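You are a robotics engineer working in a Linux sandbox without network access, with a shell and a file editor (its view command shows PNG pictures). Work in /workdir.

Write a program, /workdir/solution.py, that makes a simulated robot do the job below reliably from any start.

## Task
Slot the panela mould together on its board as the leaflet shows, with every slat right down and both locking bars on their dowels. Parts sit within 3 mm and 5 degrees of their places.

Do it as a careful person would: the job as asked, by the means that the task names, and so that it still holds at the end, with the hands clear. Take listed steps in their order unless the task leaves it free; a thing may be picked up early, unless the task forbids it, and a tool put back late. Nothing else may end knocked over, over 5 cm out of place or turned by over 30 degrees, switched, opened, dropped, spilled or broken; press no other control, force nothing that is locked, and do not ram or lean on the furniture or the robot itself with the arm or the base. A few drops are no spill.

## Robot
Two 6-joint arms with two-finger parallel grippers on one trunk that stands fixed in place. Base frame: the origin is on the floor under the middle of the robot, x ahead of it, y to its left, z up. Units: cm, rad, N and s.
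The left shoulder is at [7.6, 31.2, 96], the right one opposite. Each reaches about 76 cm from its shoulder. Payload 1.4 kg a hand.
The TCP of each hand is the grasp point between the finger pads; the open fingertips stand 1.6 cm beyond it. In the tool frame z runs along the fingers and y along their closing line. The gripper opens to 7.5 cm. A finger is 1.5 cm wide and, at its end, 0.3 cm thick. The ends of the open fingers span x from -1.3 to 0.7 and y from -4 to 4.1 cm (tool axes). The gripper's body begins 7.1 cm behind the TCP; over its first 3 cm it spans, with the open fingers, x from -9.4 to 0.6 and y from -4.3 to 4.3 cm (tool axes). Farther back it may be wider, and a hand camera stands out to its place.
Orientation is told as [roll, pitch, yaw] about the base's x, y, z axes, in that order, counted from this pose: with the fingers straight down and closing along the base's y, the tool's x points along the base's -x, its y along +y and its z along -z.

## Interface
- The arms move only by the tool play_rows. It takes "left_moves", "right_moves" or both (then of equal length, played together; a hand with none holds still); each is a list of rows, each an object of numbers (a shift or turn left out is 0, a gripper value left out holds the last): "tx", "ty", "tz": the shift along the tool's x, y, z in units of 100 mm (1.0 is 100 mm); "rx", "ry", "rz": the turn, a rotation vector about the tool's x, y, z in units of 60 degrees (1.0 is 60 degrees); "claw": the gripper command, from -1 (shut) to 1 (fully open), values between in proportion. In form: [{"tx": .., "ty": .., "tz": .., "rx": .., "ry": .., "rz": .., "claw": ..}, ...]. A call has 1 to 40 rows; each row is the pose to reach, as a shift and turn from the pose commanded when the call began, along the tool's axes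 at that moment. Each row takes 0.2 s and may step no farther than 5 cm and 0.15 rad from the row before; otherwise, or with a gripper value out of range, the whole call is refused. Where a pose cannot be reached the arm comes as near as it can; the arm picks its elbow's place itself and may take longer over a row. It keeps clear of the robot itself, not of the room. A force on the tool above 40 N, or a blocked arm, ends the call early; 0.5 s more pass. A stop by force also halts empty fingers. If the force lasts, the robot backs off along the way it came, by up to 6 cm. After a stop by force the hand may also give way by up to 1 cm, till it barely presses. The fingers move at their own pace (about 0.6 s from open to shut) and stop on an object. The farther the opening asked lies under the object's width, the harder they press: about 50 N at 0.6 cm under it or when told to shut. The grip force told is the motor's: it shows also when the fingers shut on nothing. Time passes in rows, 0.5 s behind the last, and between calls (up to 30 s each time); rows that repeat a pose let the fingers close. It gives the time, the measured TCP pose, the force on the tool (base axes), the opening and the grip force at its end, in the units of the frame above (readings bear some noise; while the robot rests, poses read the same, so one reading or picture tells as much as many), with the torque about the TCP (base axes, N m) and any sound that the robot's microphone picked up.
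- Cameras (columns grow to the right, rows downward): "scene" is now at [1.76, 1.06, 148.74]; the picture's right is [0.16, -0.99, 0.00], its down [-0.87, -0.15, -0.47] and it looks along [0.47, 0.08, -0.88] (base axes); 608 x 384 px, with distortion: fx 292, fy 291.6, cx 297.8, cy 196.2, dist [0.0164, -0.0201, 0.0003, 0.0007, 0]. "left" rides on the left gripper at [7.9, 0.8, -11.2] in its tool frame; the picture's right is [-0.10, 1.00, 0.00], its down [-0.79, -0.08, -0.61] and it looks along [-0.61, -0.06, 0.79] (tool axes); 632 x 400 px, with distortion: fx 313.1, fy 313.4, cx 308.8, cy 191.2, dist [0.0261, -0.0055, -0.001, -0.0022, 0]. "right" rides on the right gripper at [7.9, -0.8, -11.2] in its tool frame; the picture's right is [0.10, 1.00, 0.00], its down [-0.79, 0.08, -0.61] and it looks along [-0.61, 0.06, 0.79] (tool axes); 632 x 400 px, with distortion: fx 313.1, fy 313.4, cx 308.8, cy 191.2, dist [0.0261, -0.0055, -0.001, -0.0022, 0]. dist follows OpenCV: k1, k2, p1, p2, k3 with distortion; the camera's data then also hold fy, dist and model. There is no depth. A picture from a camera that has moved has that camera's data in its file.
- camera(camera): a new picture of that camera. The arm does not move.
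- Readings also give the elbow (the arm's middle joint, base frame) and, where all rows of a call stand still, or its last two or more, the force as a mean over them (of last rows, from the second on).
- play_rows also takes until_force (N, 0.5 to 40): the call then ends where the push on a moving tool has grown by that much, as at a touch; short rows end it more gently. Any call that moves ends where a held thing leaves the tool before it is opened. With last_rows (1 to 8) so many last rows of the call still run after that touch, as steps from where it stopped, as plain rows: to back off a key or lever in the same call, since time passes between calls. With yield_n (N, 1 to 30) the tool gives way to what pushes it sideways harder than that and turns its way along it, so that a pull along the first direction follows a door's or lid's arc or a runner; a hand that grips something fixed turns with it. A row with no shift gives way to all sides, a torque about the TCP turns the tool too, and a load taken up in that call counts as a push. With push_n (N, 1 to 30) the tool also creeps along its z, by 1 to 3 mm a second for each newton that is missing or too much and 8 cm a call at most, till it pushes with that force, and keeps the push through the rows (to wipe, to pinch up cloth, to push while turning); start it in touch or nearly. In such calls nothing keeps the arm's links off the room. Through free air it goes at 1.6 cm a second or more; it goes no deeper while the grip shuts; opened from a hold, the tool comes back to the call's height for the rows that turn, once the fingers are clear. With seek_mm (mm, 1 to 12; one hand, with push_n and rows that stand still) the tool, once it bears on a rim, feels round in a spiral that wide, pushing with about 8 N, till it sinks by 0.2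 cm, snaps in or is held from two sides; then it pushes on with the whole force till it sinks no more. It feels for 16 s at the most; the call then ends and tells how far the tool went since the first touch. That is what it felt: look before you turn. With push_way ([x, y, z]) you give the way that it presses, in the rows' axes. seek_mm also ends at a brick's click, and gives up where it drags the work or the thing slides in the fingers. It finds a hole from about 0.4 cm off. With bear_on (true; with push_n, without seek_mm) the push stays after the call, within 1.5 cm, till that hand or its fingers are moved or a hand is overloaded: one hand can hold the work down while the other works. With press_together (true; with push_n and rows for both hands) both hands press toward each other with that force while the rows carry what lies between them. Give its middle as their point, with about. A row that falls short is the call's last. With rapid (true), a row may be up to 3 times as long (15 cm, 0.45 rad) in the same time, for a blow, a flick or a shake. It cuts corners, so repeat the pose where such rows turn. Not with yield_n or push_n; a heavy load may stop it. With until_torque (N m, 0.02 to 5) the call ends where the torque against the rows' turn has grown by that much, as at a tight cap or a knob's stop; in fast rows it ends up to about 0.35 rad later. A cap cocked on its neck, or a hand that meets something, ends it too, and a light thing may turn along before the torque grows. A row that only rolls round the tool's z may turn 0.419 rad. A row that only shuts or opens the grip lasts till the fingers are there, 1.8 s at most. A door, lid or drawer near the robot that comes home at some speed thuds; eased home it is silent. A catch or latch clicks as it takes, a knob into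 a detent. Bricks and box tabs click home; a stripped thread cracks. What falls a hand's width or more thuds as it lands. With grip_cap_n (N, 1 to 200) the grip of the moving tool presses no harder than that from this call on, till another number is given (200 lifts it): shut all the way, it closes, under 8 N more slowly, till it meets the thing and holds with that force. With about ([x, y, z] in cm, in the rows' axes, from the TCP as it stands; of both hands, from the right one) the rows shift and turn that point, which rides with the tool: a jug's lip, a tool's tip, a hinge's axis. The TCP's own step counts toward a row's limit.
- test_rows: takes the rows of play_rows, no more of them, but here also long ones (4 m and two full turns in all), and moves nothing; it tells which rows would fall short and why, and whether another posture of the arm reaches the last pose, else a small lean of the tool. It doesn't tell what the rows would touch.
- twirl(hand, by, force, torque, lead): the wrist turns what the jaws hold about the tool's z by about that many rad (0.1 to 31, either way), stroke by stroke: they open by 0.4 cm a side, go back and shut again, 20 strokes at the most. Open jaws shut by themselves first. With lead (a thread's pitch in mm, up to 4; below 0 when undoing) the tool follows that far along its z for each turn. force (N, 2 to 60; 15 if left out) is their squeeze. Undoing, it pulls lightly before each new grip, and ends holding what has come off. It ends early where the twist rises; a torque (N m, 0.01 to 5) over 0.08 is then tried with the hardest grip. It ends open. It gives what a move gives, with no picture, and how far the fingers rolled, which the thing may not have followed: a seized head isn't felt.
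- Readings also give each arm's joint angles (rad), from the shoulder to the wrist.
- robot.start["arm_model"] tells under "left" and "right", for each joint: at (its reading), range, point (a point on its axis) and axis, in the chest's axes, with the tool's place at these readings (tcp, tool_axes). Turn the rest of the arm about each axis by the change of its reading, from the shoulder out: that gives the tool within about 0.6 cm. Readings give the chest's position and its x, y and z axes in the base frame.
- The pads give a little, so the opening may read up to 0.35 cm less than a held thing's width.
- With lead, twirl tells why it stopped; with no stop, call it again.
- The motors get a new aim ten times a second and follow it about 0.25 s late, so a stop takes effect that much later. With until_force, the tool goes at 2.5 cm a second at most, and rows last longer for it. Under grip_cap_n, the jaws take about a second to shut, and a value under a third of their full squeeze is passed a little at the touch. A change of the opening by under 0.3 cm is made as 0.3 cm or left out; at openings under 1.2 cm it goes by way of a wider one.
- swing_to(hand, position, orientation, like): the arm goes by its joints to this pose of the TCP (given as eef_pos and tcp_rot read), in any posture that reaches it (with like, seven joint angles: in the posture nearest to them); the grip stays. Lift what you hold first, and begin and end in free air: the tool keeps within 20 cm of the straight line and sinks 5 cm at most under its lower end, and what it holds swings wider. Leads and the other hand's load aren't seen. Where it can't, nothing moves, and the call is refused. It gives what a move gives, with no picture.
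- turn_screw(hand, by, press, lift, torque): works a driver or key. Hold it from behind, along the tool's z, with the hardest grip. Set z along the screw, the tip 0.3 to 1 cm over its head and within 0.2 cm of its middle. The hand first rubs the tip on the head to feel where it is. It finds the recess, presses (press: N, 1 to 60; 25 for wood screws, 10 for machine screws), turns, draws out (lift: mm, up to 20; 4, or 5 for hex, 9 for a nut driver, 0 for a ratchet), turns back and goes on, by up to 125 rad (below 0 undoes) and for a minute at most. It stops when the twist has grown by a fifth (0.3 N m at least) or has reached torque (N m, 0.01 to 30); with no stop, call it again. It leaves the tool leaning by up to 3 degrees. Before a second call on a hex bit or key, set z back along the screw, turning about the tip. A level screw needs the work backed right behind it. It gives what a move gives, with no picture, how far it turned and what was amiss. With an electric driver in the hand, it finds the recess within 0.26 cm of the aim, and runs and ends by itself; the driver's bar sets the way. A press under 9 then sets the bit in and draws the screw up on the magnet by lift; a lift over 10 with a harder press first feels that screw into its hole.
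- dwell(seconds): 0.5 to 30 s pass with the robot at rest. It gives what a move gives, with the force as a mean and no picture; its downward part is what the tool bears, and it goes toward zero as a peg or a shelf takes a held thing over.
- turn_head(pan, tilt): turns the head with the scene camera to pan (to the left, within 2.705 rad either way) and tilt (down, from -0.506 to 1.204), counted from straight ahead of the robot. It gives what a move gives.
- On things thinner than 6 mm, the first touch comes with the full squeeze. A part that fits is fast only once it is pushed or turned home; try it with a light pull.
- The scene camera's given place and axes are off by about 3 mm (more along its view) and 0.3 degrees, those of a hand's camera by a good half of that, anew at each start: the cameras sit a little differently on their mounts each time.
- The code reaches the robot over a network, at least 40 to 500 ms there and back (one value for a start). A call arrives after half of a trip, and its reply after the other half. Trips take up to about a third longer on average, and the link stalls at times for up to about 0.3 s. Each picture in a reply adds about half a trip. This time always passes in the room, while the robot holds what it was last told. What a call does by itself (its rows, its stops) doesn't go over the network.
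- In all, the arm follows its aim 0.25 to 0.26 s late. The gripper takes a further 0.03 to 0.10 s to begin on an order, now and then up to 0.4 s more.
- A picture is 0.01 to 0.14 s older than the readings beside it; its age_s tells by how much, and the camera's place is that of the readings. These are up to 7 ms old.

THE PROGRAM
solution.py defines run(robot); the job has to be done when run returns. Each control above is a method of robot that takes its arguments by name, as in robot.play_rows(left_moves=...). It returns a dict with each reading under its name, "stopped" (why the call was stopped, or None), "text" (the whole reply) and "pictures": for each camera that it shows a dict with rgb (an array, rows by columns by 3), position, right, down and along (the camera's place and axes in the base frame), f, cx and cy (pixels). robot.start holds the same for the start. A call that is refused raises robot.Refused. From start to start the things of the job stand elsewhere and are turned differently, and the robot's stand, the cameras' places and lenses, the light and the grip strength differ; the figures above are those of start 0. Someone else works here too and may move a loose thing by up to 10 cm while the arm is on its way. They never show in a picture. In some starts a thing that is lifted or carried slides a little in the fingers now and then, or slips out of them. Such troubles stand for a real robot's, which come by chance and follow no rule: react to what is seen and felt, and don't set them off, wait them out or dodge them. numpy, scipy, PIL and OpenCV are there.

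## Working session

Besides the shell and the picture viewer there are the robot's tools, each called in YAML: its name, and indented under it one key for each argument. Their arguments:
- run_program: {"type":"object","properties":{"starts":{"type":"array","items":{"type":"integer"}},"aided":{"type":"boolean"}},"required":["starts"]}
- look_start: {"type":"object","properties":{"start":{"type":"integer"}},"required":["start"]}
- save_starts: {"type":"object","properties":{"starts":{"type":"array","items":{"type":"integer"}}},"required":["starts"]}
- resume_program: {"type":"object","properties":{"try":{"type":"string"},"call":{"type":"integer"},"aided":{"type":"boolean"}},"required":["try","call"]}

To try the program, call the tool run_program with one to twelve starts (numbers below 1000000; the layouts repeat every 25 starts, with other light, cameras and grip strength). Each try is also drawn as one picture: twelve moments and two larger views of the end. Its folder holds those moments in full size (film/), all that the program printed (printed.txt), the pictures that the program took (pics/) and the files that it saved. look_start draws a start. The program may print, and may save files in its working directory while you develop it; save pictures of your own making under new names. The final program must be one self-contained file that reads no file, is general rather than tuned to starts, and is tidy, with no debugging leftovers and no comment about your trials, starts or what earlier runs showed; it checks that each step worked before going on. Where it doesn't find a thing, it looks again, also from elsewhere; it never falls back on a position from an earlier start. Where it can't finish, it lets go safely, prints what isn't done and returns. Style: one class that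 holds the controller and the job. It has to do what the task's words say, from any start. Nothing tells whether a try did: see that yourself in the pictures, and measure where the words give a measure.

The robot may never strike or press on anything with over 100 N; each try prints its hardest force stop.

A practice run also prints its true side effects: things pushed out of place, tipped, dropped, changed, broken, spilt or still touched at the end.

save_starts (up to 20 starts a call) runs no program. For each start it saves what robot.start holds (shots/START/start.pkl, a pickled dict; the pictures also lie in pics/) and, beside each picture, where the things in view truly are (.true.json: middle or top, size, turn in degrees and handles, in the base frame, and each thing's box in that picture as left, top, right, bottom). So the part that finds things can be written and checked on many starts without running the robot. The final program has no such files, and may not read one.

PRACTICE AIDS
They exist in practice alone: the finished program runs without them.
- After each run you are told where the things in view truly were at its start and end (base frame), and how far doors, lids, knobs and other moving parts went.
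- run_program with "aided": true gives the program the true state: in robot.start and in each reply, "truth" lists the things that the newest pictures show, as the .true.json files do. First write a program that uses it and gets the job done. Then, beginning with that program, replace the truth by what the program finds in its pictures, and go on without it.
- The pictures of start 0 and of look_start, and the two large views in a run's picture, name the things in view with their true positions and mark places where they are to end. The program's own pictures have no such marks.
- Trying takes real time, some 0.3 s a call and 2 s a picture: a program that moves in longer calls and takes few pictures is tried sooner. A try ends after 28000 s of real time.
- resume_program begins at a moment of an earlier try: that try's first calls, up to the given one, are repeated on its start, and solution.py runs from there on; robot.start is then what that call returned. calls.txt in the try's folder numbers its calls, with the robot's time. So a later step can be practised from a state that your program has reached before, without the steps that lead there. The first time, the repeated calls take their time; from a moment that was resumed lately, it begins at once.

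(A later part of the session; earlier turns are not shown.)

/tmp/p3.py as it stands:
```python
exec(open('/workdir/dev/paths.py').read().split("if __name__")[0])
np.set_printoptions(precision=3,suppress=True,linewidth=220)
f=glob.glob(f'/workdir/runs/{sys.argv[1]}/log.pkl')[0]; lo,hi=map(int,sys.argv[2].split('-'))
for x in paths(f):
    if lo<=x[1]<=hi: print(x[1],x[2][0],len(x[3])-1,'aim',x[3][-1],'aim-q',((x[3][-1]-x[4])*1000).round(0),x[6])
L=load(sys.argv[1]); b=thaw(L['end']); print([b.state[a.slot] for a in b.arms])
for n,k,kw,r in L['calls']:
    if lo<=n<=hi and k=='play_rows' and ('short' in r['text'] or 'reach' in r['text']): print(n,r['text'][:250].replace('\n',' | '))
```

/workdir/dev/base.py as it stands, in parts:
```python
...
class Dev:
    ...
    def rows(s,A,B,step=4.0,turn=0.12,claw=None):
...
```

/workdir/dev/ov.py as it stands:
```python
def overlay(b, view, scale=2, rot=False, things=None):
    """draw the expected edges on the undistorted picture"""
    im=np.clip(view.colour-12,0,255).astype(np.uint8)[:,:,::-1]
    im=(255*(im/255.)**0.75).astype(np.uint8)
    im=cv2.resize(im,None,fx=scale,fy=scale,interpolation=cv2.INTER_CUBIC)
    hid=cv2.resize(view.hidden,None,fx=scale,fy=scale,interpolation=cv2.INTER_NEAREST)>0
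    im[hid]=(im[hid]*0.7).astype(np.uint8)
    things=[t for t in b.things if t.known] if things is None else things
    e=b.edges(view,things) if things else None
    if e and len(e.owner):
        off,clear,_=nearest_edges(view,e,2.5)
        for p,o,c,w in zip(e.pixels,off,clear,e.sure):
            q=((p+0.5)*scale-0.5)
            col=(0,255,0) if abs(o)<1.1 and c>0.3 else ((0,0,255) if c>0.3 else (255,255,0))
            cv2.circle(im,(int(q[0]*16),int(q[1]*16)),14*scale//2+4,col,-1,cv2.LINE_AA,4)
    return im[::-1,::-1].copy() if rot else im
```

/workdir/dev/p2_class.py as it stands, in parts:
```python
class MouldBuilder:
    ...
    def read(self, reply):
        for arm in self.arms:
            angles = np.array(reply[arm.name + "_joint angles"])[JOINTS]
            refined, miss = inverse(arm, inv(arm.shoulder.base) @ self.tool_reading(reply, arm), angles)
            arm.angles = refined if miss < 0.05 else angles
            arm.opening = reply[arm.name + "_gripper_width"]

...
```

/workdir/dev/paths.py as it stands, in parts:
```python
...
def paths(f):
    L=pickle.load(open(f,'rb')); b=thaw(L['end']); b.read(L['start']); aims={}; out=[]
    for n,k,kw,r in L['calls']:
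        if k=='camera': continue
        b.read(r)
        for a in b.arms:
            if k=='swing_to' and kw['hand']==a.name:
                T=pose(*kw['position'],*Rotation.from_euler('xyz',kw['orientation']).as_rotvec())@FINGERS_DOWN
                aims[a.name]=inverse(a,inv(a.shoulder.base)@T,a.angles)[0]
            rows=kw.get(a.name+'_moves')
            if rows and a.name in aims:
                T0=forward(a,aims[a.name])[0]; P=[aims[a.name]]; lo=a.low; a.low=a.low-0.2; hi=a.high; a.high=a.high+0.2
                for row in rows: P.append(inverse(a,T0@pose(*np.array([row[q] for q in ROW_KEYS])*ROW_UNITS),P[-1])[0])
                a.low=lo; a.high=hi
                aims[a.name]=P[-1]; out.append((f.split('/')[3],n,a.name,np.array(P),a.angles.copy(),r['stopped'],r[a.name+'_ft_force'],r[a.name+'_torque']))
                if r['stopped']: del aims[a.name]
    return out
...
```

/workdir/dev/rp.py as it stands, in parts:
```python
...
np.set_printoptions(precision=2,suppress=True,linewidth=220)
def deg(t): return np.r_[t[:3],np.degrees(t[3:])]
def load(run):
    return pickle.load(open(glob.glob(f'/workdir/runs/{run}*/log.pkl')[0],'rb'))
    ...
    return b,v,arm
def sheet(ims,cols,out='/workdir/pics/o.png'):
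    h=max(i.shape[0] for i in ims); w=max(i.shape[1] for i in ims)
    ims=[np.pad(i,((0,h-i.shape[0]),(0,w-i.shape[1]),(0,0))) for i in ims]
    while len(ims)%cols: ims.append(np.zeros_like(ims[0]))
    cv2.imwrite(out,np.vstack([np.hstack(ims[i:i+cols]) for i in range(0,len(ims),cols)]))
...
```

```bash
cd /workdir/dev; sed -i 's/^def deg(t)/class Refused(Exception): pass\ndef deg(t)/' rp.py; python3 /tmp/p3.py 016_start47 336-366 | cut -c1-200; cat > /tmp/p4.py <<'E'
exec(open('/workdir/dev/paths.py').read().split("if __name__")[0])
A=sum((paths(f) for f in sorted(glob.glob('/workdir/runs/01[26]*/log.pkl'))),[])
print(sorted((round(float(x[4][2]),3),round(float(x[3][-1,2]),3)) for x in A)[:40])
E
python3 /tmp/p4.py
```

```text
336 r 2 aim [0.766 1.015 0.845 0.608 2.068 0.626] aim-q [ 10. -32.  29. -26.   5.   0.] [0.3, -0.2, -1.2]
337 l 20 aim [ 0.01   0.71   0.983  1.261  1.077 -1.323] aim-q [  3.  14. -12.   5. -12.  -9.] [-6.6, -0.3, -2.9]
340 r 3 aim [0.788 0.989 1.01  0.412 2.135 0.602] aim-q [ 11. -43.  34. -33.  10. -11.] [6.4, 5.6, -0.9]
341 r 1 aim [0.788 0.988 1.01  0.412 2.099 0.624] aim-q [ 10. -44.  34. -29. -17.   1.] [2.2, 2.5, -1.3]
342 r 1 aim [0.787 0.991 1.01  0.412 2.099 0.607] aim-q [ 10. -39.  30. -22. -13. -10.] [9.0, 9.2, -0.9]
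343 r 1 aim [0.793 0.993 1.01  0.412 2.138 0.598] aim-q [ 12. -35.  21. -13.  12.  -7.] [1.7, 2.3, -1.7]
344 r 1 aim [0.791 0.988 1.01  0.412 2.138 0.598] aim-q [ 10. -41.  27. -18.   7.  -9.] [2.7, 2.6, -1.5]
345 r 1 aim [0.792 0.991 1.01  0.412 2.138 0.598] aim-q [  9. -40.  29. -20.   6. -10.] [4.7, 4.0, -1.2]
346 r 1 aim [0.792 0.992 1.01  0.412 2.116 0.598] aim-q [ 10. -36.  24. -16. -10.  -6.] [4.0, 3.3, -1.8]
347 r 3 aim [0.789 1.013 1.043 0.357 2.135 0.618] aim-q [  8. -16.  18. -13.   8.   8.] [4.8, 6.4, 0.3]
348 r 1 aim [0.789 1.013 1.043 0.357 2.107 0.618] aim-q [  6. -17.  18. -12.  -8.   3.] [1.7, 1.8, 0.8]
351 r 1 aim [0.789 1.047 1.043 0.357 2.126 0.605] aim-q [  7.   2.  20. -11.   6.  -7.] [-6.8, -7.2, 1.5]
352 r 1 aim [0.789 1.029 1.043 0.357 2.126 0.605] aim-q [  7. -13.  16.  -8.   5.  -6.] [-1.8, -2.2, 0.4]
353 r 1 aim [0.789 1.021 1.043 0.357 2.112 0.605] aim-q [  7. -20.  15.  -6.  -7.  -4.] [-3.5, -2.9, -0.8]
354 r 1 aim [0.789 1.014 1.043 0.357 2.112 0.618] aim-q [  9. -27.  15.  -7.  -8.   5.] [-3.2, -2.3, -1.0]
355 r 1 aim [0.789 1.011 1.043 0.357 2.106 0.602] aim-q [  7. -30.  17.  -7. -12.  -3.] [2.1, 1.9, -0.8]
356 r 1 aim [0.789 1.012 1.043 0.357 2.106 0.602] aim-q [  8. -30.  17.  -8. -12.  -3.] [4.1, 4.8, -0.4]
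357 r 1 aim [0.789 1.013 1.043 0.357 2.106 0.614] aim-q [  6. -29.  16.  -7. -13.   3.] [-1.0, -1.6, -0.9]
358 r 1 aim [0.789 1.012 1.043 0.357 2.106 0.598] aim-q [  7. -28.  15.  -6. -12. -10.] [1.2, 1.4, -0.3]
361 r 1 aim [0.789 1.011 1.043 0.357 2.106 0.591] aim-q [  6. -32.  20. -10. -12.  -9.] [1.2, 1.6, -1.1]
362 r 1 aim [0.789 1.013 1.043 0.357 2.128 0.611] aim-q [  6. -27.  14.  -4.   4.   4.] [0.5, 0.1, -0.5]
363 r 1 aim [0.789 1.011 1.043 0.357 2.128 0.611] aim-q [  7. -29.  14.  -7.   6.   5.] [-1.1, -1.7, -1.6]
364 r 1 aim [0.789 1.01  1.043 0.357 2.128 0.616] aim-q [  7. -31.  17.  -9.   5.   8.] [0.4, 1.3, -1.7]
365 r 1 aim [0.789 1.011 1.043 0.357 2.128 0.62 ] aim-q [  6. -30.  18. -10.   5.  11.] [1.6, 1.4, -0.6]
366 r 1 aim [0.789 1.012 1.043 0.357 2.128 0.623] aim-q [  7. -29.  15.  -6.   4.  11.] [3.7, 4.3, -1.4]
[array([-0.007,  0.006,  0.011,  0.026, -0.051,  0.061]), array([ 0.005,  0.02 , -0.   ,  0.057,  0.011,  0.013])]
[(0.38, 0.423), (0.382, 0.427), (0.384, 0.439), (0.45, 0.531), (0.469, 0.441), (0.471, 0.432), (0.473, 0.454), (0.473, 0.484), (0.48, 0.476), (0.488, 0.479), (0.515, 0.52), (0.527, 0.522), (0.532, 0.513), (0.537, 0.576), (0.539, 0.543), (0.543, 0.549), (0.547, 0.522), (0.552, 0.544), (0.554, 0.526), (0.56, 0.585), (0.565, 0.556), (0.582, 0.565), (0.582, 0.597), (0.586, 0.51), (0.589, 0.66), (0.592, 0.603), (0.596, 0.583), (0.597, 0.597), (0.609, 0.583), (0.609, 0.599), (0.611, 0.636), (0.613, 0.597), (0.613, 0.597), (0.613, 0.603), (0.613, 0.68), (0.614, 0.597), (0.614, 0.603), (0.614, 0.603), (0.619, 0.603), (0.619, 0.626)]
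```

```bash
cd /workdir/dev; cat > /tmp/p5.py <<'E'
exec(open('/workdir/dev/paths.py').read().split("if __name__")[0])
import os
if not os.path.exists('/tmp/pa.pkl'): pickle.dump(sum((paths(f) for f in sorted(glob.glob('/workdir/runs/01[0126]*/log.pkl'))),[]),open('/tmp/pa.pkl','wb'))
A=pickle.load(open('/tmp/pa.pkl','rb'))
prev={}; rows=[]
for x in A:
    key=(x[0],x[2]); q0=prev.get(key); prev[key]=x[4]
    if q0 is None or x[5]: continue
    P=x[3]; rows.append((key,x[1],len(P)-1,x[4],x[4]-q0,P[-1]-x[4],P[-1]-P[max(0,len(P)-6)]))
for key in sorted({r[0] for r in rows}):
    out=''
    for j in (1,2,3):
        for s in (-1,1):
            v=np.array([r[5][j] for r in rows if r[0]==key and s*r[4][j]>0.003 and s*r[6][j]>0.002 and r[2]==1])*1000
            out+=f' J{j+1}{"-+"[s>0]} '+(f'{np.median(v):4.0f} {s*np.percentile(s*v,90):4.0f}' if len(v)>3 else '    -    ')+' |'
    print(key[0][4:].ljust(10),key[1][0],out)
for j,s in ((1,-1),(1,1),(2,-1),(2,1)):
    R=np.array([(r[3][1],r[5][j]*1000) for r in rows if s*r[4][j]>0.003 and s*r[6][j]>0.002 and r[2]==1])
    print(j+1,s,[(lo,len(v),np.percentile(v,[5,50,95]).round(0)) for lo in (0.2,0.5,0.8,1.0) if len(v:=R[(R[:,0]>lo)&(R[:,0]<lo+(.3 if lo!=.8 else .2)),1])>3])
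E
time python3 /tmp/p5.py
```

```text
start11    l  J2-  -19  -26 | J2+   13   17 | J3-    0   -0 | J3+   15   18 | J4-   -8  -17 | J4+    3   19 |
start11    r  J2-  -13  -15 | J2+   12   16 | J3-     -     | J3+     -     | J4-  -11  -15 | J4+     -     |
start16    l  J2-  -15  -20 | J2+   15   19 | J3-   -4  -10 | J3+    3   13 | J4-   -8  -19 | J4+    7   10 |
start16    r  J2-     -     | J2+   13   16 | J3-     -     | J3+     -     | J4-   -9  -14 | J4+     -     |
start17    l  J2-     -     | J2+   15   21 | J3-  -18  -20 | J3+   -6    3 | J4-   -7  -13 | J4+    6    9 |
start17    r  J2-     -     | J2+   13   17 | J3-     -     | J3+     -     | J4-   -7  -12 | J4+   -0    5 |
start18    l  J2-  -15  -25 | J2+   13   19 | J3-  -17  -33 | J3+   11   17 | J4-   -6  -14 | J4+    5   29 |
start18    r  J2-   -9  -15 | J2+   13   15 | J3-   -9  -16 | J3+     -     | J4-   -8  -13 | J4+     -     |
start0     l  J2-     -     | J2+   13   17 | J3-     -     | J3+     -     | J4-  -10  -17 | J4+   -3    2 |
start0     r  J2-  -15  -22 | J2+   14   19 | J3-     -     | J3+     -     | J4-  -10  -16 | J4+     -     |
start19    l  J2-  -10  -14 | J2+   14   19 | J3-     -     | J3+     -     | J4-   -7  -13 | J4+    4   10 |
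start19    r  J2-  -16  -20 | J2+   13   16 | J3-    4    2 | J3+   26   33 | J4-   -8  -16 | J4+   -6    3 |
start3     l  J2-     -     | J2+   15   19 | J3-     -     | J3+     -     | J4-   -8  -15 | J4+    6    9 |
start3     r  J2-  -15  -22 | J2+   12   17 | J3-    0  -12 | J3+     -     | J4-   -9  -15 | J4+    5   11 |
start4     l  J2-  -16  -18 | J2+   15   19 | J3-     -     | J3+   -2   11 | J4-   -7  -14 | J4+    6   10 |
start4     r  J2-     -     | J2+   13   17 | J3-     -     | J3+     -     | J4-  -10  -14 | J4+     -     |
start19    l  J2-  -12  -17 | J2+   13   18 | J3-     -     | J3+     -     | J4-   -7  -14 | J4+   -0    8 |
start19    r  J2-  -16  -25 | J2+   11   15 | J3-   -5  -14 | J3+     -     | J4-   -9  -16 | J4+    5   10 |
start30    l  J2-  -14  -23 | J2+   14   18 | J3-  -13  -24 | J3+     -     | J4-   -5  -11 | J4+    3    9 |
start30    r  J2-  -11  -21 | J2+   13   17 | J3-   -2  -22 | J3+    5   11 | J4-   -6  -13 | J4+   -0    6 |
start35    l  J2-   -1  -20 | J2+   15   18 | J3-     -     | J3+     -     | J4-   -7  -13 | J4+   -0    4 |
start35    r  J2-  -13  -20 | J2+   13   18 | J3-     -     | J3+     -     | J4-   -7  -14 | J4+    5    9 |
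start41    l  J2-    7  -10 | J2+   13   19 | J3-     -     | J3+     -     | J4-   -8  -15 | J4+   -0   13 |
start41    r  J2-  -27  -35 | J2+   11   15 | J3-    0   -6 | J3+   24   35 | J4-   -8  -16 | J4+   -3   12 |
start22    l  J2-  -30  -33 | J2+   15   28 | J3-   17   11 | J3+   37   61 | J4-  -40  -49 | J4+  -32  -25 |
start22    r  J2-  -19  -26 | J2+   13   17 | J3-     -     | J3+     -     | J4-   -7  -15 | J4+    4    7 |
start47    l  J2-  -17  -20 | J2+   13   16 | J3-     -     | J3+   12   18 | J4-  -18  -29 | J4+  -18  -13 |
start47    r  J2-  -19  -26 | J2+    6   11 | J3-     -     | J3+     -     | J4-   -4  -11 | J4+   -4    8 |
start50412 l  J2-  -11  -17 | J2+   14   18 | J3-     -     | J3+     -     | J4-   -8  -16 | J4+    3    8 |
start50412 r  J2-  -17  -26 | J2+   14   17 | J3-     -     | J3+     -     | J4-   -9  -15 | J4+    1   12 |
start83719 l  J2-  -14  -23 | J2+   13   19 | J3-     -     | J3+   20   23 | J4-   -9  -16 | J4+    2    6 |
start83719 r  J2-  -11  -17 | J2+   14   17 | J3-     -     | J3+     -     | J4-   -9  -15 | J4+     -     |
2 -1 [(0.2, 15, array([-23., -13.,  -9.])), (0.5, 34, array([-26., -17.,   6.])), (0.8, 65, array([-33., -17.,   7.])), (1.0, 95, array([-29., -14.,   7.]))]
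2 1 [(0.2, 106, array([ 6., 11., 16.])), (0.5, 422, array([ 8., 13., 19.])), (0.8, 424, array([ 8., 14., 21.])), (1.0, 327, array([ 4., 14., 20.]))]
3 -1 [(0.8, 17, array([-19., -10.,   9.])), (1.0, 98, array([-23.,  -1.,  18.]))]
3 1 [(0.5, 10, array([-4.,  9., 17.])), (0.8, 31, array([-6., 19., 34.])), (1.0, 57, array([-22.,  10.,  39.]))]
real	0m26.:00s
user	0m25.862s
sys	0m1.271s
```

```bash
cd /workdir/dev; cat > /tmp/p6.py <<'E'
exec(open('/workdir/dev/paths.py').read().split("if __name__")[0])
A=pickle.load(open('/tmp/pa.pkl','rb'))
import cv2
keys=[('016_start47','right'),('016_start22','left'),('012_start41','right'),('016_start47','left'),('011_start19','right'),('012_start35','right')]
im=np.full((len(keys)*200,1400,3),255,np.uint8)
for k,key in enumerate(keys):
    X=[x for x in A if (x[0],x[2])==key]; y0=k*200+100
    L=load(key[0])
    for g in (-40,-20,0,20,40): cv2.line(im,(0,y0-int(g*1.5)),(1400,y0-int(g*1.5)),(200,200,200) if g else (0,0,0),1)
    for n in range(0,700,50): cv2.putText(im,str(n),(n*2,y0+95),0,0.4,(0,0,0),1)
    for n,kk,kw,r in L['calls']:
        if kk=='swing_to' and kw['hand']==key[1]: cv2.line(im,(n*2,y0-90),(n*2,y0+90),(0,200,255),1)
    for x in X:
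        d=(x[3][-1]-x[4])*1000
        for j,c in ((1,(0,0,255)),(2,(0,160,0)),(3,(255,0,0))): cv2.circle(im,(x[1]*2,int(y0-1.5*np.clip(d[j],-62,62))),2,c,-1)
        if x[3][:,2].min()<0.62: cv2.putText(im,f'{x[3][:,2].min():.2f}',(x[1]*2,y0-80),0,0.4,(255,0,255),1)
    cv2.putText(im,str(key),(1200,y0-80),0,0.45,(0,0,0),1)
cv2.imwrite('/workdir/pics/o.png',im)
E
python3 /tmp/p6.py
```

```text
(no output)
```

View /workdir/pics/o.png

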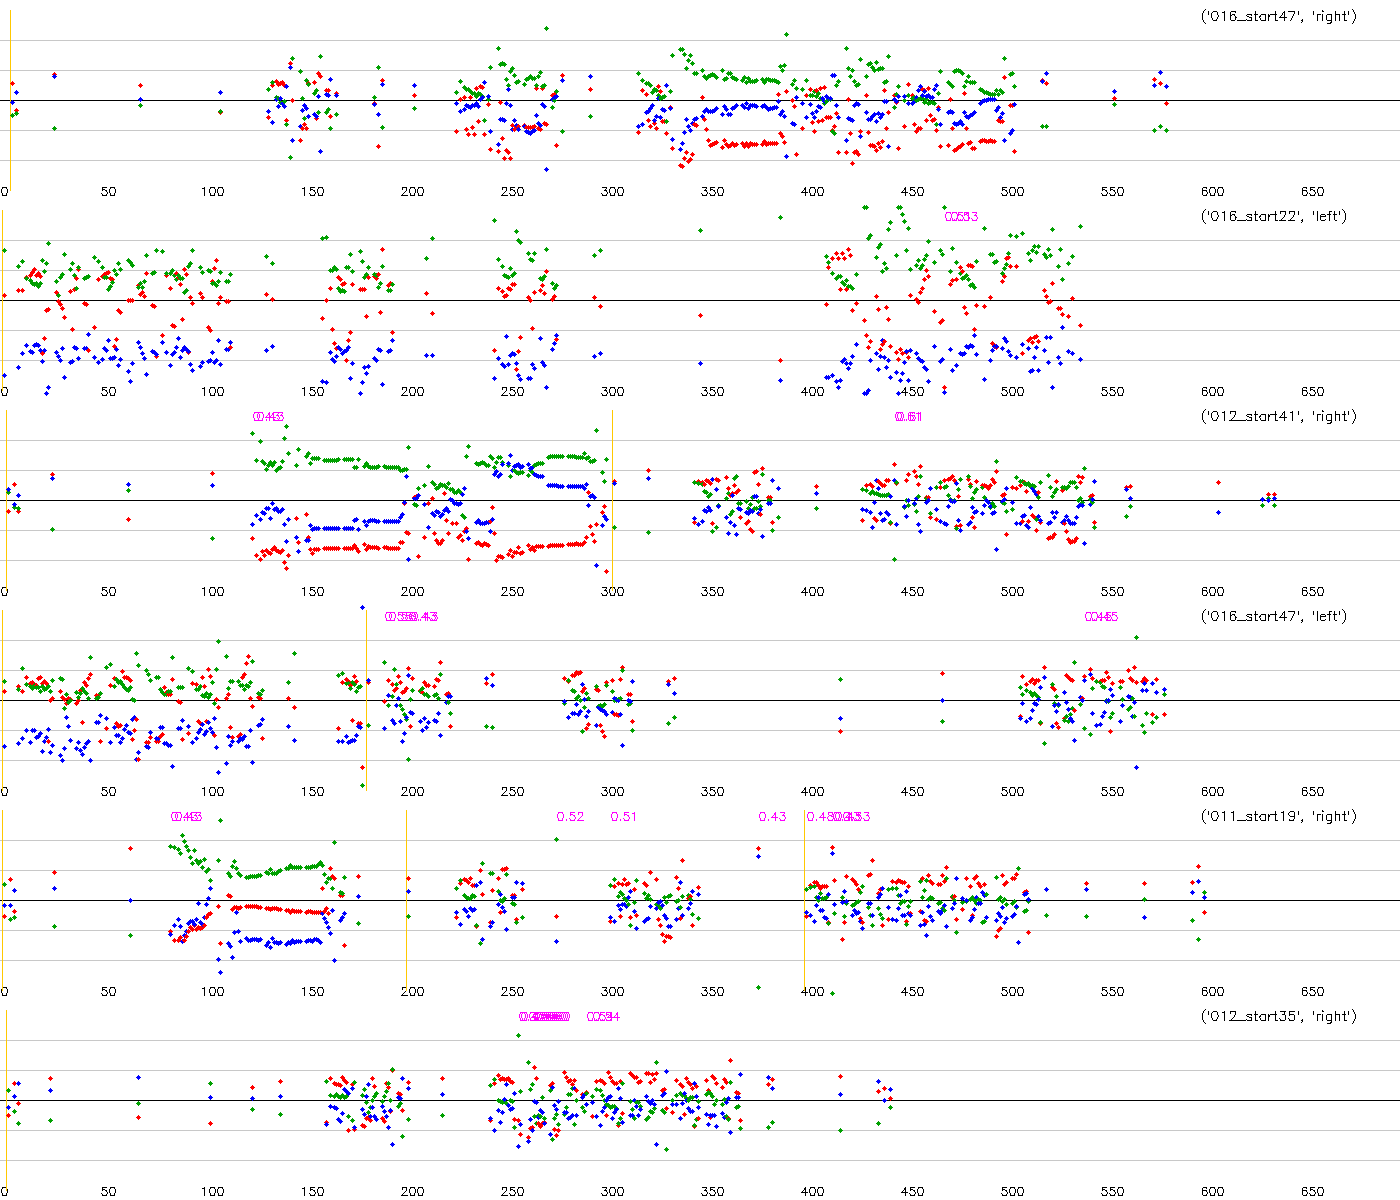

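```bash
cd /workdir/dev; cat > /tmp/p7.py <<'E'
exec(open('/workdir/dev/paths.py').read().split("if __name__")[0])
A=pickle.load(open('/tmp/pa.pkl','rb'))
for run in sorted({x[0] for x in A}):
    X=[x for x in A if x[0]==run]
    for x in X:
        if x[5]:
            o=[y for y in X if y[2]!=x[2]]; before=[y for y in o if y[1]<x[1]][-1:]; after=[y for y in o if y[1]>x[1] and len(y[3])>3][:6]
            pre=[y for y in o if y[1]<x[1] and len(y[3])>3][-6:]
            f=lambda Y:(np.mean([y[3][-1]-y[4] for y in Y],0)[1:4]*1000).round(0) if Y else None
            print(run,x[1],x[2],'|',x[5][-75:],'| other arm: lag at stop',f(before),'mean lag before',f(pre),'after',f(after))
L=load('016_start47')
for n,k,kw,r in L['calls']:
    if r.get('stopped'): print(r['text'][:500]); m=n
for n,k,kw,r in L['calls']:
    if m-3<=n<=m+4 and k!='camera': print(n,k,list(kw)[:1],r['right_joint angles'],r['right_ft_force'])
E
python3 /tmp/p7.py
```

```text
010_start11 313 right | ): the held thing left the tool; the commanded pose is now the measured one | other arm: lag at stop [  9. -10.   6.] mean lag before [  6.   5. -11.] after [-5.  7.  1.]
010_start18 196 right | ): the held thing left the tool; the commanded pose is now the measured one | other arm: lag at stop [-14. -16.  14.] mean lag before [10.  0. -8.] after [ -1. -15.   8.]
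011_start19 62 left | ): the held thing left the tool; the commanded pose is now the measured one | other arm: lag at stop [ 18. -18.   7.] mean lag before [ 3. -8.  2.] after [ -4.  17. -17.]
011_start19 176 left | adings are from after the stop); the commanded pose is now the measured one | other arm: lag at stop [-31.  15.  -9.] mean lag before [ -4.  19. -20.] after [ 4. -4. -2.]
011_start19 351 left | adings are from after the stop); the commanded pose is now the measured one | other arm: lag at stop [  8. -13.   3.] mean lag before [ 8. -2. -4.] after [ 10. -20.   5.]
012_start41 103 left | ): the held thing left the tool; the commanded pose is now the measured one | other arm: lag at stop [-13.   6.  10.] mean lag before [-0. -4.  6.] after [-17.  21. -14.]
016_start47 181 left | ): the held thing left the tool; the commanded pose is now the measured one | other arm: lag at stop [ 4. -9.  3.] mean lag before [-0.  4. -7.] after [-6.  3. -0.]
t: 301.1
left_eef_pos: [54.05, -4.26, 85.93]
left_tcp_rot: [0.063, -0.732, -0.08]
left_ft_force: [0.2, 1.1, 0.7]
left_torque: [-0.03, 0.05, -0.02]
left_gripper_width: 0.0
left_finger_force: 41.4
left_joint angles: [0.712, 0.979, 0.0, 0.965, 0.602, 2.03, 0.511]
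left_elbow: [24.1, 14.42, 110.71]
right_eef_pos: [25.47, -47.91, 96.9]
right_tcp_rot: [-0.026, -0.051, 0.009]
right_ft_force: [-0.6, -0.7, -0.2]
right_torque: [0.0, 0.02, 0.01]
right_gripper_width: 1.59
right_finger_force: 0.0
right_joint 
178 play_rows ['left_moves'] [-0.649, 0.049, 0.0, 1.813, 1.225, 1.56, -0.656] [-1.8, 1.5, -0.4]
179 play_rows ['left_moves'] [-0.649, 0.049, 0.0, 1.813, 1.225, 1.56, -0.656] [-1.9, 2.2, -0.8]
180 play_rows ['left_moves'] [-0.649, 0.049, 0.0, 1.813, 1.225, 1.56, -0.656] [-1.3, 2.0, -1.3]
181 play_rows ['left_moves'] [-0.648, 0.049, 0.0, 1.813, 1.225, 1.56, -0.654] [-0.6, -0.7, -0.2]
182 play_rows ['left_moves'] [-0.648, 0.049, 0.0, 1.813, 1.225, 1.56, -0.654] [-0.8, 0.3, 0.0]
183 swing_to ['hand'] [-0.648, 0.049, 0.0, 1.813, 1.225, 1.56, -0.654] [-0.3, -0.2, 0.3]
184 play_rows ['left_moves'] [-0.648, 0.049, 0.0, 1.813, 1.225, 1.56, -0.654] [0.7, -0.1, 1.2]
185 turn_head ['pan'] [-0.648, 0.049, 0.0, 1.813, 1.225, 1.56, -0.654] [-0.6, -0.6, 0.3]
```

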